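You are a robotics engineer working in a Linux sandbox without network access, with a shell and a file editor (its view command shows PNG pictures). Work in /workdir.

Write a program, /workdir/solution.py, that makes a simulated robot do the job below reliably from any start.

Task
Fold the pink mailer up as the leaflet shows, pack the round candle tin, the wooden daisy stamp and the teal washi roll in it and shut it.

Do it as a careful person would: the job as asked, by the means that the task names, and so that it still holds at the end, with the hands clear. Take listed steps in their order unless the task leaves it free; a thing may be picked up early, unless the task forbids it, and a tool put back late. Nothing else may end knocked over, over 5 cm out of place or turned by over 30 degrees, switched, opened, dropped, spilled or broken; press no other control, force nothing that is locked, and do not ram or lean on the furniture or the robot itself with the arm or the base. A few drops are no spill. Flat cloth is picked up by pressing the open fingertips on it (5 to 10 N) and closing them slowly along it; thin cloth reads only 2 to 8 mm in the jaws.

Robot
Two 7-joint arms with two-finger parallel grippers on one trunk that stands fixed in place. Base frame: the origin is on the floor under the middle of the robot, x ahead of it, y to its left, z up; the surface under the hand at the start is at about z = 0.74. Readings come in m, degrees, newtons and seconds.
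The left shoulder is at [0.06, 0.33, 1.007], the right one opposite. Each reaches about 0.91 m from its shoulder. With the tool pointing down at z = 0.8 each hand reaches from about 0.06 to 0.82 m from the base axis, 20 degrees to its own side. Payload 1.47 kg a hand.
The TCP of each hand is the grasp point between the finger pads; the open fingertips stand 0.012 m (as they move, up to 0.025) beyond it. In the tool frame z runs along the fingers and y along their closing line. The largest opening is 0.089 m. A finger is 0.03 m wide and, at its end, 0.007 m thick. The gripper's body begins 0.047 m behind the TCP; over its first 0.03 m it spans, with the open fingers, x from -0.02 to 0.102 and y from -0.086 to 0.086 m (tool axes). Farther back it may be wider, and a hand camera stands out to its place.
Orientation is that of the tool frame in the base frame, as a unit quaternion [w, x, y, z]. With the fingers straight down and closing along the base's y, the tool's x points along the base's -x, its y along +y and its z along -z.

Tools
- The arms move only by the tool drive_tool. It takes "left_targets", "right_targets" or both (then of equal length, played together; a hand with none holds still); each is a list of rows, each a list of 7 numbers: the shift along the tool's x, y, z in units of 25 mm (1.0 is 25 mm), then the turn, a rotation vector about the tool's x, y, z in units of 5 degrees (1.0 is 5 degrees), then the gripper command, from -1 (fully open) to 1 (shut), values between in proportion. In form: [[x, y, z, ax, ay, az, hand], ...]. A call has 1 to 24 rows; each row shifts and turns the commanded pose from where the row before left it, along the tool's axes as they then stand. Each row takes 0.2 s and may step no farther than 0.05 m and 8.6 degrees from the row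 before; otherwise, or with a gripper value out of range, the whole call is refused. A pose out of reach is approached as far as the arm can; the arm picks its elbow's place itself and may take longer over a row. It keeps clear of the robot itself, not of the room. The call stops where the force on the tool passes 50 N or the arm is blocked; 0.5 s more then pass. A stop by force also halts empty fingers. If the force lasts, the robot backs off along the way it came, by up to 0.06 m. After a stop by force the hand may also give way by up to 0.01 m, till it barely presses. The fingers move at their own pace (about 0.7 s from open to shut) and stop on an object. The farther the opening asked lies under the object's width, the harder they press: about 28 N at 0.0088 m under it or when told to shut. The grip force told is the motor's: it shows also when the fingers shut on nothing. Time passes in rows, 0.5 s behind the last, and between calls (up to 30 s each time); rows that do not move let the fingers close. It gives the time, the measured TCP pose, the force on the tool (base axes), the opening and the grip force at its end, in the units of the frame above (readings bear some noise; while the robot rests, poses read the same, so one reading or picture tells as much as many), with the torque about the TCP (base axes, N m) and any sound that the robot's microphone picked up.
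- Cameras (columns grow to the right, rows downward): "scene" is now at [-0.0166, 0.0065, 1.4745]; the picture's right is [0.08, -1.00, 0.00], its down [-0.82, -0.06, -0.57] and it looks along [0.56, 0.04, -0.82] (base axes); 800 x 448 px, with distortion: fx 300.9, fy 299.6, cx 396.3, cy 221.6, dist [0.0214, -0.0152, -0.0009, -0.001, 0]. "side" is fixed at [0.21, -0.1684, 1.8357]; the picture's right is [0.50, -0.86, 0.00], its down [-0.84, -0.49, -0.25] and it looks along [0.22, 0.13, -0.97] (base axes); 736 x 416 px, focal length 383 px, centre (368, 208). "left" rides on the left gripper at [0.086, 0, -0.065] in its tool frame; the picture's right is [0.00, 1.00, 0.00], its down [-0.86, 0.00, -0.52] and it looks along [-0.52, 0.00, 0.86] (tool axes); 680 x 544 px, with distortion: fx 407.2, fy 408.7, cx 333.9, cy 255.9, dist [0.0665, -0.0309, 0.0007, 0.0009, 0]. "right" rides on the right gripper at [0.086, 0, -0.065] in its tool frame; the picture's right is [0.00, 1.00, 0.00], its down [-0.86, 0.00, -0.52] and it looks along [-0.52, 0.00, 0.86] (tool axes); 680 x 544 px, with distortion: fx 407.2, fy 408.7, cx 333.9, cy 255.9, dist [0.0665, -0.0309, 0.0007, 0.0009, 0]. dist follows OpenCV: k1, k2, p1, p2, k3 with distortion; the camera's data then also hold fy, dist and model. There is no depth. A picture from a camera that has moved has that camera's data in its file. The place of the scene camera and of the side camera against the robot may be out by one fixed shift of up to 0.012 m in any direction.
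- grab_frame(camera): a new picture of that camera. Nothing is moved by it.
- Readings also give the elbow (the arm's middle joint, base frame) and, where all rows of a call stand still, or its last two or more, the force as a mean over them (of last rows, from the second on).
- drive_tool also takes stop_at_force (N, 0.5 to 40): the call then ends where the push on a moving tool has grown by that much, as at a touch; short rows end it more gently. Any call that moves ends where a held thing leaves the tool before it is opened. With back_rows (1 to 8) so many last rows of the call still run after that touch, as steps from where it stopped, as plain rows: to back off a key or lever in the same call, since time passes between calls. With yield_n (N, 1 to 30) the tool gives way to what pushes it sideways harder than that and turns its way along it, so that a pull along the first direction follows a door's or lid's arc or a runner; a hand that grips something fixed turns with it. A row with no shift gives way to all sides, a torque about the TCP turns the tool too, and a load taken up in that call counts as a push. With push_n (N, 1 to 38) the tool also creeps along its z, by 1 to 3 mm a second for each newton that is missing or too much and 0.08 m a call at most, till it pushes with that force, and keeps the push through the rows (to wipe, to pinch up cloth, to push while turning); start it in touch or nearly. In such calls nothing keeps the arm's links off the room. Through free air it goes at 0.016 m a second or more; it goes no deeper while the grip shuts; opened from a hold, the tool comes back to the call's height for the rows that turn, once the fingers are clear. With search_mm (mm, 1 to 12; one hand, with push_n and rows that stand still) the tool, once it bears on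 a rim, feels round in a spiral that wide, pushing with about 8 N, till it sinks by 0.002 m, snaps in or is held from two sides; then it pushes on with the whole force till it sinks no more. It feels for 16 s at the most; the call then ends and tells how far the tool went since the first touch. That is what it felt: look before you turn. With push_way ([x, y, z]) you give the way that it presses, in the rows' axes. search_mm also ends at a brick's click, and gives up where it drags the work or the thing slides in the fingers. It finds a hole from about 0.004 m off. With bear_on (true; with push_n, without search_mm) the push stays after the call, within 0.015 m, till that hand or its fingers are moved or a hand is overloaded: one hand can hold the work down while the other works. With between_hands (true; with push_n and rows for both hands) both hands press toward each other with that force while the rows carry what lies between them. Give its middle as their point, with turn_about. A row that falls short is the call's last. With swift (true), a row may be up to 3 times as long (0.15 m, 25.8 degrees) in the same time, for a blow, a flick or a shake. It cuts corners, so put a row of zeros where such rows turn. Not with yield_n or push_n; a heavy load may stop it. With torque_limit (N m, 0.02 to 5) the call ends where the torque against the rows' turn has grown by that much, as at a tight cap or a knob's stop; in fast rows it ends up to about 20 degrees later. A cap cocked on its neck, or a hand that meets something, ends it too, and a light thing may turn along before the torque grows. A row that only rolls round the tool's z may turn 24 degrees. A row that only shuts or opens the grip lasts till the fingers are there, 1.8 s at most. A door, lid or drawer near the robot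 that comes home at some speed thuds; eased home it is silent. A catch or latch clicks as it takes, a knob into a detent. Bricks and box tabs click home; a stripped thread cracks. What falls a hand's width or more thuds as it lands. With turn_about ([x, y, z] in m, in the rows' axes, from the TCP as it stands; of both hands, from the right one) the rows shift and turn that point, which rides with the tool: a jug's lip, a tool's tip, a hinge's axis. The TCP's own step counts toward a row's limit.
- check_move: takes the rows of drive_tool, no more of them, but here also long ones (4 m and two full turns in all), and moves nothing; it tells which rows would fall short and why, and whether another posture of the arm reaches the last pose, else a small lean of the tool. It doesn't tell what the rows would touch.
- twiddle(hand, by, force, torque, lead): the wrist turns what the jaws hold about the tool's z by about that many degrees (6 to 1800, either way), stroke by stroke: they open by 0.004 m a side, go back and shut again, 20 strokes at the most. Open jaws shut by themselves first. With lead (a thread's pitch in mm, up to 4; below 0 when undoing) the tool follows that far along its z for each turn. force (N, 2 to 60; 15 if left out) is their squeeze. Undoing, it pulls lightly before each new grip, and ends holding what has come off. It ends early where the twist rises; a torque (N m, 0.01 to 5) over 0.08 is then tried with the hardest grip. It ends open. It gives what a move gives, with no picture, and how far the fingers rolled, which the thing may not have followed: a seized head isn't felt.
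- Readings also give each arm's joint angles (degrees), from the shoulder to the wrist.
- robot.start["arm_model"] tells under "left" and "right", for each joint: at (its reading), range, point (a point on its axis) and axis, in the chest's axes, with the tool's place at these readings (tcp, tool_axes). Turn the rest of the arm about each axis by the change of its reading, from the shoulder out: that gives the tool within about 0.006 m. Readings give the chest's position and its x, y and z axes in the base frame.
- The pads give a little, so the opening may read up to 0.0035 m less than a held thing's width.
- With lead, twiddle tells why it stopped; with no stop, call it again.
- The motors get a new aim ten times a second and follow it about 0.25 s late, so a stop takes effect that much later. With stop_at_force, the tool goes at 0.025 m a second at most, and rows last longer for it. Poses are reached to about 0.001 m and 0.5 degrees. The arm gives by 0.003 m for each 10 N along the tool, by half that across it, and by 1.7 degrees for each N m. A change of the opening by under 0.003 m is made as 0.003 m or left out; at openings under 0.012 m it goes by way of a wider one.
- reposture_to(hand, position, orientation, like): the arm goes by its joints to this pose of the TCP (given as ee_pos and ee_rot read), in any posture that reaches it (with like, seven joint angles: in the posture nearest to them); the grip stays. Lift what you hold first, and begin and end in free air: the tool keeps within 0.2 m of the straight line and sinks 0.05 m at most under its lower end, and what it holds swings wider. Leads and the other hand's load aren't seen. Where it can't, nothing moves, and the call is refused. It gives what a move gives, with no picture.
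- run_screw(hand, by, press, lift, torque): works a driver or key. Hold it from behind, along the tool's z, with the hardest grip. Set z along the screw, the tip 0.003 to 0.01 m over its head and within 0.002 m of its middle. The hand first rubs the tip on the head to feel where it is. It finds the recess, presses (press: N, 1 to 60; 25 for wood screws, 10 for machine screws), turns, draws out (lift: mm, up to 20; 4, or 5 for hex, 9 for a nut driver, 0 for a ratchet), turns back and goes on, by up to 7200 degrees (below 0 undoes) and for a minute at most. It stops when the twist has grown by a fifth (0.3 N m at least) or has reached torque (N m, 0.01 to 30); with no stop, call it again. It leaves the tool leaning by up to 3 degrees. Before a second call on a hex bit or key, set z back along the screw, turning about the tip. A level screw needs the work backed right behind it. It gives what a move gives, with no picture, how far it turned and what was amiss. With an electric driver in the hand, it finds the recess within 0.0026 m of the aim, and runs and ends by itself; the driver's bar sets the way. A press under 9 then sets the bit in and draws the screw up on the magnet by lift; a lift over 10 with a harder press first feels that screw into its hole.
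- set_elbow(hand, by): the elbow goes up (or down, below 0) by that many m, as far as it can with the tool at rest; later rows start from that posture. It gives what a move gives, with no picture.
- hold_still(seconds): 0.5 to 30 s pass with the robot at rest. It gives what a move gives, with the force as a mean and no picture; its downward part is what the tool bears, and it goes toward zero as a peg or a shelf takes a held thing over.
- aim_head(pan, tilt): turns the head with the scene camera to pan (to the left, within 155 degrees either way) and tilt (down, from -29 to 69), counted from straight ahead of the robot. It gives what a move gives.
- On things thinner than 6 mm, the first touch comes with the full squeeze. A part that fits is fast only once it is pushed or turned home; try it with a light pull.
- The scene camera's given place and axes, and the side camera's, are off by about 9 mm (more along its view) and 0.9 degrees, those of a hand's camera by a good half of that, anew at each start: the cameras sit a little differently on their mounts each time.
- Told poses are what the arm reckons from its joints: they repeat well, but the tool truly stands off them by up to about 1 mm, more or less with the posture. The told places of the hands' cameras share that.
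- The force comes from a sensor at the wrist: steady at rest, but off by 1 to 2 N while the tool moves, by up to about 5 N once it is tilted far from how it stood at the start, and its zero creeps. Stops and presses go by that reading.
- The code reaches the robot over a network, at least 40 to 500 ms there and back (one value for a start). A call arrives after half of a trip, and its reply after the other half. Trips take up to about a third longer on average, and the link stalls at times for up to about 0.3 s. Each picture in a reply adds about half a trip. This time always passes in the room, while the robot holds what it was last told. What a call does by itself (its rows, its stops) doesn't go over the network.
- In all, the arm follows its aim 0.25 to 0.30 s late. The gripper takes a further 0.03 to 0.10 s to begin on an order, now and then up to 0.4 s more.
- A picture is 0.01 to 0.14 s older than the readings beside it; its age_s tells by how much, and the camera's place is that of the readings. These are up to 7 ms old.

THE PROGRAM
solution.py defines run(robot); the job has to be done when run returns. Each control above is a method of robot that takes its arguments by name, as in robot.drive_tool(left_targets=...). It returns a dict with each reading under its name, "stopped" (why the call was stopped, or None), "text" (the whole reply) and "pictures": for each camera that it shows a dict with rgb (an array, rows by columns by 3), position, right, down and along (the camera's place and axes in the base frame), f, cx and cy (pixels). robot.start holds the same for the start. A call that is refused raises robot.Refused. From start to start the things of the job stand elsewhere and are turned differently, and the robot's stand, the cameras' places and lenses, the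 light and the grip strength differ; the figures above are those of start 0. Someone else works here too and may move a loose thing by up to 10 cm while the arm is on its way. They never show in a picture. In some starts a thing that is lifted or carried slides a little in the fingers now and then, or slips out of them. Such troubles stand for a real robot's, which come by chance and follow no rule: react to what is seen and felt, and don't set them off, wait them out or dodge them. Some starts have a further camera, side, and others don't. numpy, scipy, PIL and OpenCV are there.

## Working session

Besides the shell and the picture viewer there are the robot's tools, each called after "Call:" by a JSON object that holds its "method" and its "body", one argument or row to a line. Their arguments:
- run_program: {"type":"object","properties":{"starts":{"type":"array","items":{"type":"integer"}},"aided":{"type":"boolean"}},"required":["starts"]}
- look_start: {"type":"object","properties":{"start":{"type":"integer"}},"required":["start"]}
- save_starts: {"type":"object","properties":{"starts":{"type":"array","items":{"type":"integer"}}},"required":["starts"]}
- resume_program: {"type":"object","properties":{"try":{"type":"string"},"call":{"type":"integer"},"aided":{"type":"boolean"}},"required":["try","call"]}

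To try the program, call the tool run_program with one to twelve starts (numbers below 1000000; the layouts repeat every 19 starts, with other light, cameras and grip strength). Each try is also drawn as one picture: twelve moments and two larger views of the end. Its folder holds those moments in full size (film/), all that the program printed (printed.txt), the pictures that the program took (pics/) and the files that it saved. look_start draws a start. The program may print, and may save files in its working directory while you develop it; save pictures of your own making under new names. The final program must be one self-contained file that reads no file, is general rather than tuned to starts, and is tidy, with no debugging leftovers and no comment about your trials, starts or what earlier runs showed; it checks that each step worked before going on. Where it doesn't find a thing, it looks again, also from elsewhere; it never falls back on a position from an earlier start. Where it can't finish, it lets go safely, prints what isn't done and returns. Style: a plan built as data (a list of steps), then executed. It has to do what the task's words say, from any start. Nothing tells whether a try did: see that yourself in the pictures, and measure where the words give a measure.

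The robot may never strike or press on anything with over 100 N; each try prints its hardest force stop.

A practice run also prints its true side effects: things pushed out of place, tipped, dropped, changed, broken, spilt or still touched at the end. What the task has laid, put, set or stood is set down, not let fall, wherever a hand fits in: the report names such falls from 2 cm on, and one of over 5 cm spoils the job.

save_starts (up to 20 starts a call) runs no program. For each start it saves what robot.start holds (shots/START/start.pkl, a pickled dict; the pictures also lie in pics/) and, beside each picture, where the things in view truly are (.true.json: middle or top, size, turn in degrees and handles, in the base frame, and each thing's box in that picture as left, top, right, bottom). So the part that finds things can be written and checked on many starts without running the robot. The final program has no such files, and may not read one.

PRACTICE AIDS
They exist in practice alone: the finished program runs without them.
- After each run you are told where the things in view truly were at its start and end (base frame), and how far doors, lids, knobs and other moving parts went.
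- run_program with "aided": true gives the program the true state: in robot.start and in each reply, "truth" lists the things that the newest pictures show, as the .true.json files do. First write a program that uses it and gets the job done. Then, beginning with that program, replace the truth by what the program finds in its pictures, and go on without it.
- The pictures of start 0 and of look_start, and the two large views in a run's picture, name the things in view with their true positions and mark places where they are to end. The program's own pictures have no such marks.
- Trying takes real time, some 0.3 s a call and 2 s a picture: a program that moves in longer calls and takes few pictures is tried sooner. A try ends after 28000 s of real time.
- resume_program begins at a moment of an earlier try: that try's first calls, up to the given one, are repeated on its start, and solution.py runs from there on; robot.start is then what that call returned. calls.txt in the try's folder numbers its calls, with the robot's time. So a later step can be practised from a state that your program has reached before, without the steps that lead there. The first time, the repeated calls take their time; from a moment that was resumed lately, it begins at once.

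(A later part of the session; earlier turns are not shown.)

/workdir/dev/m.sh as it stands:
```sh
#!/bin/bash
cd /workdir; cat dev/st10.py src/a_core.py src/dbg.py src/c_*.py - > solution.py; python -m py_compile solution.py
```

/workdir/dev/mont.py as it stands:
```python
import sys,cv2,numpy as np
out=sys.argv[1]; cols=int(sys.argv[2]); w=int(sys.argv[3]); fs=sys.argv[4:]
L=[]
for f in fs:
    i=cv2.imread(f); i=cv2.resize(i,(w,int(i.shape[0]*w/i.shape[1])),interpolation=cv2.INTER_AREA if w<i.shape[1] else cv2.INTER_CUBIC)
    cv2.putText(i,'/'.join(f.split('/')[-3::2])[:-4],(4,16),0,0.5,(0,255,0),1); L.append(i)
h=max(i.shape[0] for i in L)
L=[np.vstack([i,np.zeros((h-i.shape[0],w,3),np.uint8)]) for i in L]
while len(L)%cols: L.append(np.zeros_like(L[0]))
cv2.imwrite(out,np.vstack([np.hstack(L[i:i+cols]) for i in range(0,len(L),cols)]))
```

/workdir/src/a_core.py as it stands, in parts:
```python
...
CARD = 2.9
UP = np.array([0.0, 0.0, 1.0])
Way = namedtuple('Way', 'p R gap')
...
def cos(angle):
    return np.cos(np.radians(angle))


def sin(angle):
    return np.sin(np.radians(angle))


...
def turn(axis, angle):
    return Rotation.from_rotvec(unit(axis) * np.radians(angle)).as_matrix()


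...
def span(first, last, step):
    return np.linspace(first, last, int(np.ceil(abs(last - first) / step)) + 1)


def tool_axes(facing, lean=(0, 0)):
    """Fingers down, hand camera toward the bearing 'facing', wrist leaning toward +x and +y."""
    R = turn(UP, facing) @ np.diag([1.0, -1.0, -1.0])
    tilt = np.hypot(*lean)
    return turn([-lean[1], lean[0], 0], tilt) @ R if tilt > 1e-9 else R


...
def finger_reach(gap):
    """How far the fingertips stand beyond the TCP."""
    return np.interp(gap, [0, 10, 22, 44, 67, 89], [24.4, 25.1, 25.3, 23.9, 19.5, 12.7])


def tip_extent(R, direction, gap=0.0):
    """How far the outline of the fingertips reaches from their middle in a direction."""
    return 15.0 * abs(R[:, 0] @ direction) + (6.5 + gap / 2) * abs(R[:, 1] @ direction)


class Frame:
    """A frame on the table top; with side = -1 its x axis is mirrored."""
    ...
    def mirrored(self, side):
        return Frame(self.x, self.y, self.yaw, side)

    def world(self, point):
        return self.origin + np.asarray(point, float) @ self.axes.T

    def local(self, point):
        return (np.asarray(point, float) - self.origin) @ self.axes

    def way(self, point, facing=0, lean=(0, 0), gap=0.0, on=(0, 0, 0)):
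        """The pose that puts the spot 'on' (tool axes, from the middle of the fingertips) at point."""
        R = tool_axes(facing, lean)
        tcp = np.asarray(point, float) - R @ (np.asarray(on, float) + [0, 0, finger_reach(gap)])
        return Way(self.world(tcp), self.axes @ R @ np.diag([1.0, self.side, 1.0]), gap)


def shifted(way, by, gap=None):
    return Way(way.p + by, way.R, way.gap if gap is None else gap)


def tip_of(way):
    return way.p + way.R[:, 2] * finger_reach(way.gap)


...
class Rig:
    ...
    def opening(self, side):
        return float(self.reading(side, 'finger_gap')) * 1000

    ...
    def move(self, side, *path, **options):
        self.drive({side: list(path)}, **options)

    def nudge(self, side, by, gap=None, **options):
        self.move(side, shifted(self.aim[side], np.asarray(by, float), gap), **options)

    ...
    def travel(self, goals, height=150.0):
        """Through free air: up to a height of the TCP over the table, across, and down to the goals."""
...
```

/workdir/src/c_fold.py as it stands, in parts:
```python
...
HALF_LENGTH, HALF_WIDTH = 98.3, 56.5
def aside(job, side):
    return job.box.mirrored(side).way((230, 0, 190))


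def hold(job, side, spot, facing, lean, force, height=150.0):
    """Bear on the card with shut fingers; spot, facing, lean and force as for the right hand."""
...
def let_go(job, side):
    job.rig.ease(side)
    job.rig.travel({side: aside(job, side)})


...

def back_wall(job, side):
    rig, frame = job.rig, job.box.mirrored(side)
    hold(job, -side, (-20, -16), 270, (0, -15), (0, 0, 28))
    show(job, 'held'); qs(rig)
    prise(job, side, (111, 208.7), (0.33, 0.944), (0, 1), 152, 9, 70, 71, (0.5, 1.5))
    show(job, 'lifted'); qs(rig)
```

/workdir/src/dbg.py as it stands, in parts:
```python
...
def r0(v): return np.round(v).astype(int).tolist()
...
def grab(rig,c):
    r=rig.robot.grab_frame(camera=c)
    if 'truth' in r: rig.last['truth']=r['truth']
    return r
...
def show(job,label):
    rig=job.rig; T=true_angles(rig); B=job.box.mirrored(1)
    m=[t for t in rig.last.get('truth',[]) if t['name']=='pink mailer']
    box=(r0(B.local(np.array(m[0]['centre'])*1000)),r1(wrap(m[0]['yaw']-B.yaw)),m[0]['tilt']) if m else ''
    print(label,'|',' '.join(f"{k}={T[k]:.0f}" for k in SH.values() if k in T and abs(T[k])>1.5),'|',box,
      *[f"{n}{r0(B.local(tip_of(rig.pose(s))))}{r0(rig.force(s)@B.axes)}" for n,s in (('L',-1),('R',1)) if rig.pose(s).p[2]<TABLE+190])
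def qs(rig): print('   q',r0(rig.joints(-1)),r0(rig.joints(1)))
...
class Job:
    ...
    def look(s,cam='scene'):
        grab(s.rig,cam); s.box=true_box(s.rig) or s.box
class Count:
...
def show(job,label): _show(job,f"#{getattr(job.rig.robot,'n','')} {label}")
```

Call:
{"method": "resume_program", "body": {
  "try": "runs/031_start10",
  "call": 31,
  "aided": true
}}

```text
start 10: the program ran to its end; ended at 129 s after 40 calls; force stops 0; side effects: wj mailer is still touched; picture: runs/033_start10/film.png
truly, at the start (base frame, m): pink mailer middle [0.484, -0.014, 0.741], turned -90.0 degrees; round candle tin middle [0.559, -0.463, 0.751], turned 125.0 degrees; pink mailer inside top [0.488, -0.014, 0.743], turned -90.0 degrees; wooden daisy stamp middle [0.558, 0.318, 0.749], turned 98.0 degrees; washi roll middle [0.74, -0.199, 0.748], turned 161.0 degrees; pink mailer left outer wall middle [0.483, 0.114, 0.741], turned to -0.0 degrees (shut 90.0, open 0.0); pink mailer left wall top middle [0.483, 0.146, 0.741], turned to 0.0 degrees (shut 90.0, open 0.0); pink mailer left front ear middle [0.399, 0.106, 0.741], turned to -0.0 degrees (shut 90.0, open 0.0); pink mailer left inner wall middle [0.483, 0.178, 0.741], turned to 0.0 degrees (shut 90.0, open 0.0); pink mailer right inner wall middle [0.485, -0.205, 0.741], turned to 0.0 degrees (shut 90.0, open 0.0); washi roll middle [0.47, 0.26, 0.748], turned 0.0 degrees; pink mailer left back ear middle [0.567, 0.106, 0.741], turned to 0.0 degrees (shut 90.0, open 0.0); pink mailer right wall top middle [0.484, -0.174, 0.741], turned to 0.0 degrees (shut 90.0, open 0.0); pink mailer right front ear middle [0.4, -0.134, 0.741], turned to -0.0 degrees (shut 90.0, open 0.0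); pink mailer front wall middle [0.399, -0.014, 0.741], turned to 0.0 degrees (shut 90.0, open 0.0); pink mailer right outer wall middle [0.484, -0.141, 0.741], turned to -0.0 degrees (shut 90.0, open 0.0)
truly, at the end (base frame, m): pink mailer middle [0.447, -0.03, 0.741], turned -89.0 degrees; round candle tin middle [0.559, -0.463, 0.751], turned 125.0 degrees; pink mailer inside top [0.451, -0.03, 0.743], turned -89.0 degrees; wooden daisy stamp middle [0.558, 0.318, 0.749], turned 98.0 degrees; washi roll middle [0.74, -0.199, 0.748], turned 161.0 degrees; pink mailer front wall middle [0.387, -0.031, 0.77], turned to 82.6 degrees (shut 90.0, open 0.0); pink mailer right lid wing middle [0.619, -0.134, 0.742], turned to 0.7 degrees (shut 90.0, open 0.0); pink mailer right front ear middle [0.375, -0.146, 0.767], turned to -36.2 degrees (shut 90.0, open 0.0); pink mailer back wall middle [0.533, -0.028, 0.742], turned to 0.1 degrees (shut 90.0, open 0.0); pink mailer right outer wall middle [0.45, -0.157, 0.742], turned to 0.1 degrees (shut 90.0, open 0.0); pink mailer tuck flap middle [0.697, -0.025, 0.742], turned to 0.3 degrees (shut 90.0, open 0.0); pink mailer left front ear middle [0.37, 0.084, 0.767], turned to -36.2 degrees (shut 90.0, open 0.0); pink mailer lid middle [0.616, -0.026, 0.742], turned to -0.1 degrees (shut 90.0, open 0.0); pink mailer right back ear middle [0.534, -0.148, 0.742], turned to 0.1 degrees (shut 90.0, open 0.0); pink mailer right wall top middle [0.45, -0.189, 0.742], turned to -0.0 degrees (shut 90.0, open 0.0); pink mailer left outer wall middle [0.444, 0.098, 0.742], turned to 0.1 degrees (shut 90.0, open 0.0)
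truly, parts that move: pink mailer left outer wall turns from 90 (shut) to 0 (open) degrees: -0 at the start, -0 to 0.1 on the way, 0.1 at the end; pink mailer left wall top turns from 90 (shut) to 0 (open) degrees: 0 at the start, 0 to 0 on the way, 0 at the end; pink mailer left front ear turns from 90 (shut) to 0 (open) degrees: -0 at the start, -36.2 to -0 on the way, -36.2 at the end; pink mailer left inner wall turns from 90 (shut) to 0 (open) degrees: 0 at the start, 0 to 0 on the way, 0 at the end; pink mailer right inner wall turns from 90 (shut) to 0 (open) degrees: 0 at the start, 0 to 0 on the way, 0 at the end; pink mailer left back ear turns from 90 (shut) to 0 (open) degrees: 0 at the start, 0 to 0 on the way, 0 at the end; pink mailer right wall top turns from 90 (shut) to 0 (open) degrees: 0 at the start, 0 to 0 on the way, -0 at the end; pink mailer right front ear turns from 90 (shut) to 0 (open) degrees: -0 at the start, -36.2 to -0 on the way, -36.2 at the end
90 [100.0, 212.5, 0.2] [0.1, 1.1, 1.7] [-0.1, 6.3, -0.6]
90 [115.0, 207.0, 0.5] [-0.0, -1.2, 1.9] [-0.5, 1.5, 2.1]
90 [128.0, 202.0, 0.2] [0.0, 1.3, 1.2] [-0.5, 6.1, -0.9]
71 [100.0, 212.5, 0.1] [0.4, -0.5, 0.4] [0.9, 3.7, -0.2]
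71 [111.0, 208.7, 0.2] [0.5, -0.6, -0.3] [1.5, 2.6, -0.4]
[[ 1.26  0.22 -0.1 ]
 [ 0.22  0.61  0.37]
 [-0.1   0.37  0.86]]
0 [0.5, -0.9, -0.5] [5.2, 7.3, 0.6] 0.0 0.0 -0.0
1 [0.3, -0.7, -1.0] [5.6, 7.6, -0.7] 0.6 0.4 0.3
3 [0.0, -0.8, -1.1] [4.9, 7.6, -1.1] 1.8 1.1 1.3
6 [-0.3, -0.8, -0.8] [4.8, 9.0, -0.8] 3.4 2.4 3.2
9 [-0.1, -1.0, -1.0] [5.1, 8.2, -1.3] 5.2 3.6 4.8
12 [-0.1, -0.8, -1.2] [4.7, 8.3, -1.6] 6.8 4.8 6.6
15 [-0.1, -1.0, -0.6] [5.0, 7.3, -1.7] 8.8 6.1 8.2
18 [-0.1, -0.9, -1.4] [5.0, 7.4, -1.8] 10.1 7.3 10.2
71 [122.0, 205.0, -0.0] [-0.9, -0.6, 0.7] [0.0, 2.6, -0.1]
```

```bash
cd /workdir; python - <<'E'
s=open('src/c_fold.py').read()
s=s[:s.index('def back_wall')]+'''def swung(frame, way, pivot, axis, angle):
    """A pose turned about a line of the frame."""
    R = turn(frame.axes @ axis * frame.side, angle)
    pivot = frame.world(pivot)
    return Way(pivot + R @ (way.p - pivot), R @ way.R, way.gap)


def crease_back(job, side, goal):
    rig, frame = job.rig, job.box.mirrored(side)
    hold(job, -side, (55, 78), 0, (30, 0), (0, 0, 22))
    grip = frame.way((55, -HALF_WIDTH - 3.5, 30), 0, (0, -7))
    rig.travel({side: shifted(grip, 45 * UP, 36)})
    rig.move(side, shifted(grip, 0, 36), step=15)
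    rig.move(side, grip)
    show(job, 'pinched %.1f' % rig.opening(side))

    def raised(angle):
        return swung(frame, grip, (0, HALF_WIDTH, 1.5), (1, 0, 0), -angle)

    rig.move(side, *map(raised, span(0, 50, 4)))
    show(job, 'up'); qs(rig)
    rig.move(side, *map(raised, span(50, 20, 5)))
    show(job, 'back')
    let_go(job, -side)
    rig.move(side, *map(raised, span(20, 1, 4)))
    placed = goal.mirrored(side).way((55, -HALF_WIDTH - 3.5, 30), 0, (0, -7))
    rig.move(side, shifted(placed, UP), placed, step=12)
    show(job, 'placed')
    rig.nudge(side, 0, 30)
    rig.travel({side: aside(job, side)})


def back_wall(job, side):
    rig, frame = job.rig, job.box.mirrored(side)
    hold(job, -side, (-25, -16), 270, (0, -15), (0, 2, 28))
    show(job, 'held'); qs(rig)

    def at(angle, radius, x, lean):
        point = (x, HALF_WIDTH + radius * cos(angle) + 1.5 * sin(angle), 1.5 + radius * sin(angle) - 1.5 * cos(angle))
        return frame.way(point, 90, (0, lean), on=(-15, 0, 0))

    rig.travel({side: frame.way((104, 225, 30), 90, (0, 8), on=(-15, 0, 0))})
    rig.move(side, at(10, 150, 104, 8), *(at(a, 140, 104, 8) for a in span(15, 50, 7)), step=15)
    show(job, 'B50'); qs(rig)
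    rig.move(side, *(at(a, 135, 104, 8) for a in span(57, 85, 7)), at(92, 115, 100, 15), step=15)
    show(job, 'B90')
    rig.move(side, at(95, 95, 70, 22), at(97, 70, 45, 25), at(100, 50, 35, 25), step=15)
    show(job, 'B100'); qs(rig)
    for a in (115, 130, 145, 160, 170, 178):
        rig.move(side, at(a, 50, 35, 28), step=5)
        show(job, a)
    grab(rig, 'side')
    rig.move(side, *(at(a, 50, 35, 35) for a in span(160, 70, 10)), step=10)
    show(job, 'released')
'''
open('src/c_fold.py','w').write(s)
E
dev/m.sh <<'E'
def run(robot):
    job=Job(Count(robot,26)); rig=job.rig; job.look()
    crease_back(job,1,Frame(480,-30,-90))
    job.look(); show(job,'creased')
    back_wall(job,1)
E
sed -n 20,28p runs/031_start10/calls.txt
```

```text
20 45.7 s drive_tool
21 48.9 s drive_tool
22 53.0 s drive_tool
23 54.3 s drive_tool
24 55.6 s drive_tool
25 58.8 s drive_tool
26 59.0 s grab_frame
27 64.7 s drive_tool
28 68.6 s drive_tool
```

Call:
{"method": "resume_program", "body": {
  "try": "runs/031_start10",
  "call": 26,
  "aided": true
}}

```text
start 10: the program crashed; ended at 120 s after 27 calls; force stops 1, the hardest at 50 N; side effects: wj mailer is still touched; wj mailer right dust is still touched; picture: runs/034_start10/film.png
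truly, at the start (base frame, m): pink mailer middle [0.484, -0.014, 0.741], turned -90.0 degrees; round candle tin middle [0.559, -0.463, 0.751], turned 125.0 degrees; pink mailer inside top [0.488, -0.014, 0.743], turned -90.0 degrees; wooden daisy stamp middle [0.558, 0.318, 0.749], turned 98.0 degrees; washi roll middle [0.74, -0.199, 0.748], turned 161.0 degrees; pink mailer left outer wall middle [0.483, 0.114, 0.741], turned to -0.0 degrees (shut 90.0, open 0.0); pink mailer left wall top middle [0.483, 0.146, 0.741], turned to 0.0 degrees (shut 90.0, open 0.0); pink mailer left front ear middle [0.399, 0.106, 0.741], turned to -0.0 degrees (shut 90.0, open 0.0); pink mailer left inner wall middle [0.483, 0.178, 0.741], turned to 0.0 degrees (shut 90.0, open 0.0); pink mailer right inner wall middle [0.485, -0.205, 0.741], turned to 0.0 degrees (shut 90.0, open 0.0); washi roll middle [0.47, 0.26, 0.748], turned 0.0 degrees; pink mailer left back ear middle [0.567, 0.106, 0.741], turned to 0.0 degrees (shut 90.0, open 0.0); pink mailer right wall top middle [0.484, -0.174, 0.741], turned to 0.0 degrees (shut 90.0, open 0.0); pink mailer right front ear middle [0.4, -0.134, 0.741], turned to -0.0 degrees (shut 90.0, open 0.0); pink mailer front wall middle [0.399, -0.014, 0.741], turned to 0.0 degrees (shut 90.0, open 0.0); pink mailer right outer wall middle [0.484, -0.141, 0.741], turned to -0.0 degrees (shut 90.0, open 0.0)
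truly, at the end (base frame, m): pink mailer middle [0.433, 0.014, 0.742], turned -90.0 degrees; round candle tin middle [0.559, -0.463, 0.751], turned 125.0 degrees; pink mailer inside top [0.437, 0.014, 0.743], turned -90.0 degrees; wooden daisy stamp middle [0.558, 0.318, 0.749], turned 98.0 degrees; washi roll middle [0.74, -0.199, 0.748], turned 161.0 degrees; pink mailer right lid wing middle [0.549, -0.089, 0.822], turned to 40.9 degrees (shut 90.0, open 0.0); pink mailer right outer wall middle [0.433, -0.113, 0.742], turned to 0.2 degrees (shut 90.0, open 0.0); pink mailer right back ear middle [0.515, -0.106, 0.753], turned to 0.1 degrees (shut 90.0, open 0.0); pink mailer back wall middle [0.517, 0.014, 0.753], turned to 23.8 degrees (shut 90.0, open 0.0); pink mailer front wall middle [0.372, 0.015, 0.77], turned to 80.3 degrees (shut 90.0, open 0.0); pink mailer right wall top middle [0.432, -0.146, 0.742], turned to 0.0 degrees (shut 90.0, open 0.0); pink mailer right front ear middle [0.357, -0.1, 0.767], turned to -35.9 degrees (shut 90.0, open 0.0); pink mailer right inner wall middle [0.432, -0.177, 0.742], turned to 0.0 degrees (shut 90.0, open 0.0); pink mailer lid middle [0.562, 0.014, 0.816], turned to 46.3 degrees (shut 90.0, open 0.0); pink mailer tuck flap middle [0.604, 0.013, 0.879], turned to -42.6 degrees (shut 90.0, open 0.0); pink mailer left outer wall middle [0.434, 0.142, 0.742], turned to 0.0 degrees (shut 90.0, open 0.0)
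truly, parts that move: pink mailer left outer wall turns from 90 (shut) to 0 (open) degrees: -0 at the start, -0 to 4.4 on the way, 0 at the end; pink mailer left wall top turns from 90 (shut) to 0 (open) degrees: 0 at the start, 0 to 0 on the way, 0 at the end; pink mailer left front ear turns from 90 (shut) to 0 (open) degrees: -0 at the start, -76.3 to -0 on the way, -36 at the end; pink mailer left inner wall turns from 90 (shut) to 0 (open) degrees: 0 at the start, 0 to 0 on the way, 0 at the end; pink mailer right inner wall turns from 90 (shut) to 0 (open) degrees: 0 at the start, 0 to 0 on the way, 0 at the end; pink mailer left back ear turns from 90 (shut) to 0 (open) degrees: 0 at the start, -0.1 to 0.5 on the way, 0.5 at the end; pink mailer right wall top turns from 90 (shut) to 0 (open) degrees: 0 at the start, 0 to 0 on the way, 0 at the end; pink mailer right front ear turns from 90 (shut) to 0 (open) degrees: -0 at the start, -76.3 to 0.7 on the way, -35.9 at the end
#34 pinched 3.2 | F=83 eRF=-36 | ([0, 0, 2], 0.0, 0) L[-56, 76, 10][0, -1, 23] R[56, -60, 29][1, -3, 1]
#35 up | F=83 B=50 eLF=-36 eRF=-36 oL=4 | ([0, 21, 45], 0.0, 50) L[-56, 77, 10][0, 0, 23] R[56, 4, 109][-2, -2, -1]
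   q [22, 27, 5, 120, 58, 29, 67] [12, 42, 16, 77, 7, 101, 115]
#36 back | F=83 B=20 eRF=-36 oL=4 | ([0, 5, 21], 0.0, 20) L[-56, 77, 10][0, 0, 22] R[56, -42, 68][0, -1, 0]
#41 placed | F=83 B=18 eLF=-36 eRF=-36 | ([2, 35, 2], -1.0, 0) R[56, -27, 30][0, 0, 0]
#44 creased | eLF=-36 eRF=-36 | ([0, 0, 19], 0.0, 18)
#49 held | F=80 B=17 eLF=-36 eRF=-36 | ([0, -3, 1], 1.0, 0) L[24, -18, 6][-1, 1, 28]
   q [41, 27, 4, 120, -31, 23, -109] [10, -14, 0, 134, 0, 60, 99]
#51 B50 | F=80 B=48 eLF=-36 eRF=-36 lid=5 wR=11 tuck=-5 | ([0, -3, 1], 1.0, 0) L[24, -18, 6][-1, 1, 27] R[105, 163, 104][3, 1, -3]
   q [41, 27, 4, 120, -31, 23, -109] [11, 39, 8, 78, -3, 71, 21]
#52 B90 | F=80 B=73 eLF=-36 eRF=-36 lid=13 wR=50 tuck=-59 | ([0, -3, 1], 1.0, 0) L[24, -18, 6][-1, 1, 29] R[106, 78, 126][15, 4, 21]
Traceback (most recent call last):
  File "solution.py", line 517, in run
    back_wall(job,1)
    ~~~~~~~~~^^^^^^^
  File "solution.py", line 505, in back_wall
    rig.move(side, at(95, 95, 70, 22), at(97, 70, 45, 25), at(100, 50, 35, 25), step=15)
    ~~~~~~~~^^^^^^^^^^^^^^^^^^^^^^^^^^^^^^^^^^^^^^^^^^^^^^^^^^^^^^^^^^^^^^^^^^^^^^^^^^^^
  File "solution.py", line 221, in move
    self.drive({side: list(path)}, **options)
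    ~~~~~~~~~~^^^^^^^^^^^^^^^^^^^^^^^^^^^^^^^
  File "solution.py", line 317, in _d2
    n=len(s.heard); _drive(s,ways,**kw)
                    ~~~~~~^^^^^^^^^^^^^
  File "solution.py", line 218, in drive
    raise Trouble('a move was stopped: ' + self.last['stopped'])
<run_path>.Trouble: a move was stopped: stopped in row 5 (left hand): the force on the tool passed its limit at 50 N (the readings are from after the stop); the commanded pose is now the measured one
```

```bash
cd /workdir; python - <<'E'
s=open('src/c_fold.py').read()
s=s[:s.index('def back_wall')]+'''def back_wall(job, side, held=False):
    rig, frame = job.rig, job.box.mirrored(side)
    if not held: hold(job, -side, (-25, -16), 270, (0, -15), (0, 2, 28))
    show(job, 'held'); qs(rig)

    def at(angle, radius, x, lean):
        point = (x, HALF_WIDTH + radius * cos(angle) + 1.5 * sin(angle), 1.5 + radius * sin(angle) - 1.5 * cos(angle))
        return frame.way(point, 90, lean, on=(-15, 0, 0))

    rig.travel({side: frame.way((110, 228, 50), 90, (40, 8), on=(-15, 0, 0))})
    rig.move(side, at(10, 165, 91, (40, 8)), *(at(a, 145, 91, (40, 8)) for a in span(12, 50, 7)), step=15)
    show(job, 'B50'); qs(rig)
    rig.move(side, *(at(a, 140, 88, (40, 8)) for a in span(57, 85, 7)), at(92, 125, 80, (38, 18)), step=15)
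    show(job, 'B90')
    rig.move(side, at(95, 95, 65, (25, 25)), at(97, 70, 45, (10, 28)), at(100, 50, 35, (5, 28)), step=15)
    show(job, 'B100'); qs(rig)
    for a in (115, 130, 145, 160, 170, 178):
        rig.move(side, at(a, 50, 35, (5, 28)), step=5)
        show(job, a)
    grab(rig, 'side')
    rig.move(side, *(at(a, 50, 35, (5, 35)) for a in span(160, 70, 10)), step=10)
    show(job, 'released')
'''
open('src/c_fold.py','w').write(s)
E
cat >> src/dbg.py <<'E'
def guarded(f):
    def run(robot):
        try: f(robot)
        except Trouble as e: print('TROUBLE',str(e)[:170])
    return run
E
dev/m.sh <<'E'
@guarded
def run(robot):
    job=Job(Count(robot,49)); rig=job.rig; job.look()
    back_wall(job,1,True)
E
```

```text
(no output)
```

Call:
{"method": "resume_program", "body": {
  "try": "runs/034_start10",
  "call": 49,
  "aided": true
}}

```text
start 10: the program ran to its end; ended at 133 s after 13 calls; force stops 0; side effects: wj mailer is still touched; wj mailer flap is still touched; picture: runs/035_start10/film.png
truly, at the start (base frame, m): pink mailer middle [0.484, -0.014, 0.741], turned -90.0 degrees; round candle tin middle [0.559, -0.463, 0.751], turned 125.0 degrees; pink mailer inside top [0.488, -0.014, 0.743], turned -90.0 degrees; wooden daisy stamp middle [0.558, 0.318, 0.749], turned 98.0 degrees; washi roll middle [0.74, -0.199, 0.748], turned 161.0 degrees; pink mailer left outer wall middle [0.483, 0.114, 0.741], turned to -0.0 degrees (shut 90.0, open 0.0); pink mailer left wall top middle [0.483, 0.146, 0.741], turned to 0.0 degrees (shut 90.0, open 0.0); pink mailer left front ear middle [0.399, 0.106, 0.741], turned to -0.0 degrees (shut 90.0, open 0.0); pink mailer left inner wall middle [0.483, 0.178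, 0.741], turned to 0.0 degrees (shut 90.0, open 0.0); pink mailer right inner wall middle [0.485, -0.205, 0.741], turned to 0.0 degrees (shut 90.0, open 0.0); washi roll middle [0.47, 0.26, 0.748], turned 0.0 degrees; pink mailer left back ear middle [0.567, 0.106, 0.741], turned to 0.0 degrees (shut 90.0, open 0.0); pink mailer right wall top middle [0.484, -0.174, 0.741], turned to 0.0 degrees (shut 90.0, open 0.0); pink mailer right front ear middle [0.4, -0.134, 0.741], turned to -0.0 degrees (shut 90.0, open 0.0); pink mailer front wall middle [0.399, -0.014, 0.741], turned to 0.0 degrees (shut 90.0, open 0.0); pink mailer right outer wall middle [0.484, -0.141, 0.741], turned to -0.0 degrees (shut 90.0, open 0.0)
truly, at the end (base frame, m): pink mailer middle [0.474, -0.032, 0.741], turned -92.0 degrees; round candle tin middle [0.559, -0.463, 0.751], turned 125.0 degrees; pink mailer inside top [0.478, -0.032, 0.743], turned -92.0 degrees; wooden daisy stamp middle [0.558, 0.318, 0.749], turned 98.0 degrees; washi roll middle [0.74, -0.199, 0.748], turned 161.0 degrees; pink mailer front wall middle [0.413, -0.03, 0.77], turned to 80.3 degrees (shut 90.0, open 0.0); pink mailer back wall middle [0.53, -0.033, 0.771], turned to 91.8 degrees (shut 90.0, open 0.0); pink mailer lid middle [0.553, -0.034, 0.849], turned to -27.8 degrees (shut 90.0, open 0.0); pink mailer right lid wing middle [0.55, -0.142, 0.85], turned to 1.1 degrees (shut 90.0, open 0.0); pink mailer right back ear middle [0.536, -0.151, 0.769], turned to -23.0 degrees (shut 90.0, open 0.0); pink mailer right front ear middle [0.395, -0.145, 0.766], turned to -36.1 degrees (shut 90.0, open 0.0); pink mailer right outer wall middle [0.471, -0.159, 0.742], turned to 0.0 degrees (shut 90.0, open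 0.0); pink mailer tuck flap middle [0.588, -0.035, 0.921], turned to -0.0 degrees (shut 90.0, open 0.0); pink mailer right wall top middle [0.47, -0.192, 0.742], turned to -0.0 degrees (shut 90.0, open 0.0); pink mailer left front ear middle [0.402, 0.085, 0.766], turned to -36.0 degrees (shut 90.0, open 0.0); pink mailer left outer wall middle [0.477, 0.096, 0.741], turned to 0.0 degrees (shut 90.0, open 0.0)
truly, parts that move: pink mailer left outer wall turns from 90 (shut) to 0 (open) degrees: -0 at the start, -0 to 4.4 on the way, 0 at the end; pink mailer left wall top turns from 90 (shut) to 0 (open) degrees: 0 at the start, 0 to 0 on the way, 0 at the end; pink mailer left front ear turns from 90 (shut) to 0 (open) degrees: -0 at the start, -36.2 to -0 on the way, -36 at the end; pink mailer left inner wall turns from 90 (shut) to 0 (open) degrees: 0 at the start, 0 to 0 on the way, 0 at the end; pink mailer right inner wall turns from 90 (shut) to 0 (open) degrees: 0 at the start, 0 to 0 on the way, -0 at the end; pink mailer left back ear turns from 90 (shut) to 0 (open) degrees: 0 at the start, -51.2 to 0.5 on the way, -51.2 at the end; pink mailer right wall top turns from 90 (shut) to 0 (open) degrees: 0 at the start, 0 to 0 on the way, -0 at the end; pink mailer right front ear turns from 90 (shut) to 0 (open) degrees: -0 at the start, -36.2 to -0 on the way, -36.1 at the end
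#50 held | F=80 B=17 eLF=-36 eRF=-36 | ([0, 0, 1], 0.0, 0) L[23, -15, 6][1, 1, 28]
   q [41, 27, 4, 120, -31, 23, -109] [10, -14, 0, 134, 0, 60, 99]
#52 B50 | F=80 B=47 eLF=-36 eRF=-36 lid=8 | ([0, 0, 1], 0.0, 0) L[23, -15, 6][0, 1, 28] R[91, 167, 109][0, 1, -1]
   q [41, 27, 4, 120, -31, 23, -109] [-3, 37, 10, 89, 39, 65, -14]
#53 B90 | F=80 B=87 eLF=-36 eRF=-36 lid=7 | ([0, 0, 1], 0.0, 0) L[23, -15, 6][1, 1, 28] R[79, 68, 122][0, 1, -1]
#54 B100 | F=80 B=97 eLF=-36 eRF=-36 | ([0, 0, 1], 0.0, 0) L[23, -15, 6][1, 1, 28] R[36, 64, 44][1, 3, 1]
   q [41, 27, 4, 120, -31, 23, -109] [18, 47, 6, 76, 11, 82, 20]
#55 115 | F=80 B=111 eLF=-36 eRF=-36 lid=-2 | ([0, 0, 1], -1.0, 0) L[23, -15, 6][0, 1, 28] R[36, 52, 41][-1, 5, 1]
#56 130 | F=80 B=118 eLF=-36 eRF=-36 lid=-13 | ([0, 0, 1], -1.0, 0) L[23, -15, 6][0, 1, 28] R[36, 46, 39][-1, 10, 5]
#57 145 | F=80 B=133 eLF=-36 eRF=-36 lid=-37 | ([0, 0, 1], -1.0, 0) L[23, -15, 6][0, 1, 28] R[36, 35, 31][1, 6, 10]
#58 160 | F=80 B=141 eLF=-36 eRF=-36 eRB=-12 lid=-50 | ([0, 0, 1], -1.0, 0) L[23, -15, 6][0, 1, 28] R[35, 31, 25][3, 5, 20]
#59 170 | F=80 B=148 eLF=-36 eRF=-36 eRB=-28 lid=-59 | ([0, 0, 1], -1.0, 0) L[23, -15, 6][0, 1, 27] R[35, 28, 21][3, 4, 26]
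#60 178 | F=80 B=153 eRF=-36 eLB=-50 eRB=-50 lid=-66 | ([0, 0, 1], -1.0, 0) L[23, -15, 6][0, 1, 27] R[34, 28, 16][4, 0, 33]
#62 released | F=80 B=92 eLF=-36 eRF=-36 eRB=-23 lid=-28 | ([0, 0, 1], -1.0, 0) L[23, -15, 6][0, 1, 30] R[35, 88, 39][0, 0, 0]
```

```bash
cd /workdir; ls runs/035_start10/pics runs/035_start10/film | head -30; python dev/mont.py v/b.png 2 700 runs/035_start10/pics/*side.png $(ls runs/035_start10/film/* | tail -3)
```

```text
runs/035_start10/film:
00_59s.png
01_64s.png
02_69s.png
03_77s.png
04_85s.png
05_90s.png
06_104s.png
07_108s.png
08_116s.png
09_123s.png
10_133s.png
11_133s.png

runs/035_start10/pics:
069_scene.json
069_scene.png
082_side.json
082_side.png
```

View /workdir/v/b.png

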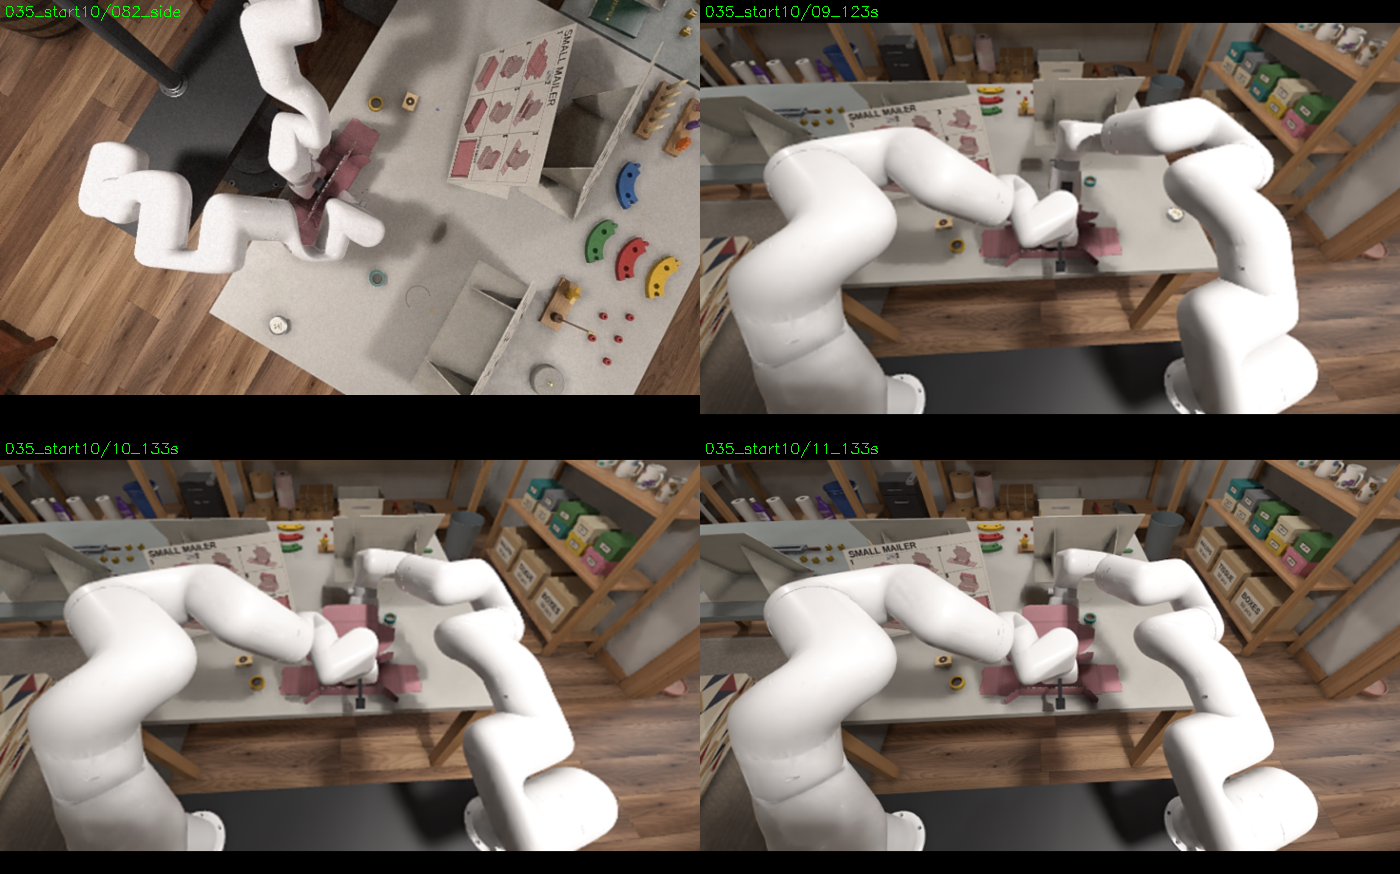

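```bash
cd /workdir; cat > src/b_model.py <<'E'

# ---------------------------------------------------------------- the mailer
# Its frame: origin in the middle of the floor panel, y toward the lid, z up from the table.

HALF_LENGTH, HALF_WIDTH, WALL, LID_END = 98.3, 56.5, 57.9, 224.0
EAR_HINGE, WING_HINGE = 95.0, 86.8

Panel = namedtuple('Panel', 'parent outward hinge outline')


def bow(centre, radius, first, last):
    return [(centre[0] + radius * cos(a), centre[1] + radius * sin(a)) for a in span(first, last, 18)]


def both_sides(half):
    return half + [(-x, y) for x, y in reversed(half)]


def blank():
    """Each panel as it lies in the flat blank, with the crease that joins it to its parent."""
    lid_hinge = HALF_WIDTH + WALL
    panels = {
        'floor': Panel(None, None, None, both_sides([(HALF_LENGTH, -HALF_WIDTH), (HALF_LENGTH, HALF_WIDTH)])),
        'front': Panel('floor', (0, -1), HALF_WIDTH,
                       both_sides([*bow((0, -114), 10, 80, 0), (EAR_HINGE, -114), (EAR_HINGE, -HALF_WIDTH)])),
        'back': Panel('floor', (0, 1), HALF_WIDTH, both_sides([(EAR_HINGE, HALF_WIDTH), (EAR_HINGE, lid_hinge)])),
        'lid': Panel('back', (0, 1), lid_hinge, both_sides([(WING_HINGE, lid_hinge), (WING_HINGE, LID_END)])),
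        'tuck': Panel('lid', (0, 1), LID_END, both_sides([(82.5, LID_END), *bow((62.5, 255), 20, 0, 90)])),
    }
    ear = [(EAR_HINGE, 59), (146, 59), (146, 97), (122, 110), (EAR_HINGE, 111)]
    for side in (1, -1):
        parts = {
            ('ear', side, -1): ('front', EAR_HINGE, [(x, -y) for x, y in ear]),
            ('ear', side, 1): ('back', EAR_HINGE, ear),
            ('outer', side): ('floor', HALF_LENGTH,
                              [(HALF_LENGTH, -HALF_WIDTH), (156.3, -HALF_WIDTH), (156.3, HALF_WIDTH), (HALF_LENGTH, HALF_WIDTH)]),
            ('top', side): (('outer', side), 156.3, [(156.3, -53), (163.2, -53), (163.2, 53), (156.3, 53)]),
            ('inner', side): (('top', side), 163.2, [(163.2, -52), (218, -50), (218, 50), (163.2, 52)]),
            ('wing', side): ('lid', WING_HINGE, [*bow((WING_HINGE, 166), 49, -90, 0), (135.8, 200), (WING_HINGE, 217)]),
        }
        for name, (parent, hinge, outline) in parts.items():
            panels[name] = Panel(parent, (side, 0), hinge, [(side * x, y) for x, y in outline])
    return panels


PANELS = blank()


def placements(angles):
    """For each panel the turn and shift that take it from the flat blank to its folded place."""
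    placed = {'floor': (np.eye(3), np.zeros(3))}
    for name, panel in PANELS.items():
        if panel.parent:
            outward = np.array([*panel.outward, 0.0])
            pivot = outward * panel.hinge + CARD / 2 * UP
            fold = turn(np.cross(outward, UP), angles.get(name, 0.0))
            R, t = placed[panel.parent]
            placed[name] = (R @ fold, t + R @ (pivot - fold @ pivot))
    return placed
E
cat > dev/clr.py <<'E'
import sys
for f in ('dev/st10.py','src/a_core.py','src/b_model.py','src/dbg.py'): exec(open('/workdir/'+f).read())
def hand_pts(gap):
    e=finger_reach(gap); g=gap/2; P=[]; N=[]
    def add(n,xs,ys,ss):
        for x in xs:
            for y in ys:
                for s in ss: P.append((x,y,e-s)); N.append(n)
    for sg in (-1,1):
        add('tip',(-15,0,15),(sg*g,sg*(g+6.5)),(0,5,10))
        add('fing',(-15,0,15),(sg*g,sg*(g+13)),(18,27,36,45))
        for t in (.25,.5,.75,1): add('link',(-15,0,15),(sg*((g+13)*(1-t)+t*(52+0.39*gap)),),(45+t*(20+0.1*gap),))
        add('link',(-15,15),(sg*(52+0.3*gap),),(80,95))
    add('body',(-27,0,27),(-52,-26,0,26,52),(74,90,105)); add('body',(-38,0,38),(-52,0,52),(125,145,165,190))
    add('block',(-57,),(-20,0,20),(110,128,147))
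    for a in range(0,360,45):
        add('cam',(92+20*cos(a),),(-20,0,20),(107+20*sin(a),)); add('l6',(48*cos(a),),(48*sin(a),),(220,260))
    return np.array(P),N
def clearance(way,angles,frame,skip=(),lim=8):
    P,N=hand_pts(way.gap); P=frame.local(way.p+P@way.R.T); out={}
    i=P[:,2].argmin()
    if N[i] not in('tip','fing') and P[i,2]<30: out['table']=(N[i],round(P[i,2]))
    for name,(R,t) in placements(angles).items():
        if name in skip: continue
        Q=(P-t)@R; poly=np.array(PANELS[name].outline,np.float32)
        d2=np.array([max(0,-cv2.pointPolygonTest(poly,(float(q[0]),float(q[1])),True)) for q in Q])
        h=Q[:,2]-CARD/2; d=np.hypot(d2,h)-CARD/2; i=d.argmin(); ins=(d2==0)&(np.abs(h)<25)
        cross=ins.any() and h[ins].min()<0<h[ins].max()
        if cross: out[name]=('CROSS',round(min(-h[ins].min(),h[ins].max())))
        elif d[i]<lim: out[name]=(N[i],round(d[i]))
    return out
def hh(w1,w2):
    a=w1.p+hand_pts(w1.gap)[0]@w1.R.T; b=w2.p+hand_pts(w2.gap)[0]@w2.R.T
    return round(np.linalg.norm(a[:,None]-b[None],axis=2).min())
E
cat >> src/c_fold.py <<'E'


def ear_way(frame, end, angle, radius=34.0):
    """The shut fingers against the outer face of an ear that stands at this angle."""
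    late = np.clip((angle - 30) / 110, 0, 1)
    lean = (40 - 20 * late, -25 * late if end > 0 else 5 * late)
    along = np.array([cos(angle), -end * sin(angle), 0])
    normal = np.array([sin(angle), end * cos(angle), 0])
    rise = 18 + tip_extent(tool_axes(180, lean), UP)
    hinge = np.array([EAR_HINGE, end * (HALF_WIDTH + 2), rise])
    return frame.way(hinge + radius * along + (CARD / 2 + tip_extent(tool_axes(180, lean), normal)) * normal, 180, lean)
E
sed -i '/^HALF_LENGTH, HALF_WIDTH = 98.3, 56.5/d' src/c_fold.py; sed -i 's#src/a_core.py src/dbg.py#src/a_core.py src/b_*.py src/dbg.py#' dev/m.sh
cat > /tmp/t.py <<'E'
exec(open('dev/clr.py').read()); exec(open('src/c_fold.py').read())
fr=Frame(480,0,-90); A={'front':85,'back':85,'lid':-30,('ear',1,1):-36,('ear',1,-1):-36,('ear',-1,1):-36,('ear',-1,-1):-36}
H=fr.mirrored(-1).way((30,0,9),0,(25,0)); print('holder',clearance(H,A,fr))
for end in (1,-1):
    for e in (-55,-36,0,30,60,90,120,150,175,190):
        A['ear',1,end]=min(max(e,-36),175); w=ear_way(fr,end,e); print(end,e,r0(fr.local(tip_of(w))),clearance(w,A,fr),hh(w,H))
    A['ear',1,end]=90
E
python /tmp/t.py
```

```text
holder {'floor': ('tip', 0)}
1 -55 [103, 95, 28] {('ear', 1, 1): ('CROSS', 4), ('wing', 1): ('CROSS', 24)} 124
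1 -36 [115, 89, 28] {('ear', 1, 1): ('CROSS', 15), ('wing', 1): ('body', 5)} 132
1 0 [129, 66, 28] {('ear', 1, 1): ('CROSS', 7)} 139
1 30 [131, 53, 28] {('ear', 1, 1): ('tip', -1)} 139
1 60 [126, 37, 27] {('ear', 1, 1): ('tip', 0)} 118
1 90 [110, 24, 27] {('ear', 1, 1): ('tip', 0)} 88
1 120 [91, 21, 26] {('ear', 1, 1): ('tip', 0)} 57
1 150 [72, 31, 26] {('ear', 1, 1): ('tip', 1)} 29
1 175 [62, 48, 26] {'back': ('tip', 2), ('ear', 1, 1): ('tip', 0)} 17
1 190 [60, 54, 26] {'back': ('CROSS', 2), 'lid': ('fing', 7), ('ear', 1, 1): ('CROSS', 4)} 17
-1 -55 [103, -95, 28] {('ear', 1, -1): ('CROSS', 4)} 124
-1 -36 [115, -89, 28] {('ear', 1, -1): ('CROSS', 15)} 132
-1 0 [129, -66, 28] {('ear', 1, -1): ('CROSS', 7)} 139
-1 30 [131, -53, 28] {('ear', 1, -1): ('tip', -1)} 139
-1 60 [125, -37, 27] {('ear', 1, -1): ('tip', 0)} 119
-1 90 [110, -24, 26] {('ear', 1, -1): ('tip', 0)} 90
-1 120 [92, -21, 24] {('ear', 1, -1): ('tip', 0)} 60
-1 150 [72, -29, 24] {('ear', 1, -1): ('tip', 0)} 32
-1 175 [62, -47, 24] {'front': ('fing', 0), ('ear', 1, -1): ('CROSS', 1)} 22
-1 190 [60, -54, 24] {'front': ('CROSS', 6), ('ear', 1, -1): ('CROSS', 8)} 21
```

```bash
cd /workdir; python - <<'E'
s=open('src/c_fold.py').read()
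s=s.replace("lean = (40 - 20 * late, -25 * late if end > 0 else 5 * late)","lean = (40 - 15 * late, -22 * late * end)")
s+='''

def ear(job, side, end):
    rig, frame = job.rig, job.box.mirrored(side)
    first = ear_way(frame, end, 15)
    behind = shifted(first, frame.axes @ [-5, 60 * end, 0])
    rig.travel({side: shifted(behind, frame.axes @ [30, 0, 30])})
    rig.move(side, behind, first, *(ear_way(frame, end, a) for a in span(30, 90, 15)), step=12)
    show(job, 'e90')
    rig.move(side, *(ear_way(frame, end, a) for a in span(105, 150, 15)), step=10)
    show(job, 'e150')
    for a in (165, 175, 185):
        rig.move(side, ear_way(frame, end, a), step=10)
        show(job, a)
    rig.move(side, *(ear_way(frame, end, a) for a in span(170, 50, 15)), step=12)
    show(job, 'back')
    rig.nudge(side, frame.axes @ [40, 0, 40])
'''
open('src/c_fold.py','w').write(s)
E
dev/m.sh <<'E'
@guarded
def run(robot):
    job=Job(Count(robot,62)); rig=job.rig; job.look(); fr=job.box
    rig.move(1,fr.way((60,115,40),90,(10,40)),fr.way((190,120,50),90,(35,30)))
    show(job,'clear')
    rig.travel({1:aside(job,1)}); let_go(job,-1); job.look(); show(job,'free')
    hold(job,-1,(42,0),0,(25,0),(0,0,28)); show(job,'held')
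    ear(job,1,-1); ear(job,1,1)
    rig.travel({1:aside(job,1)}); job.look(); show(job,'ears')
E
```

```text
(no output)
```

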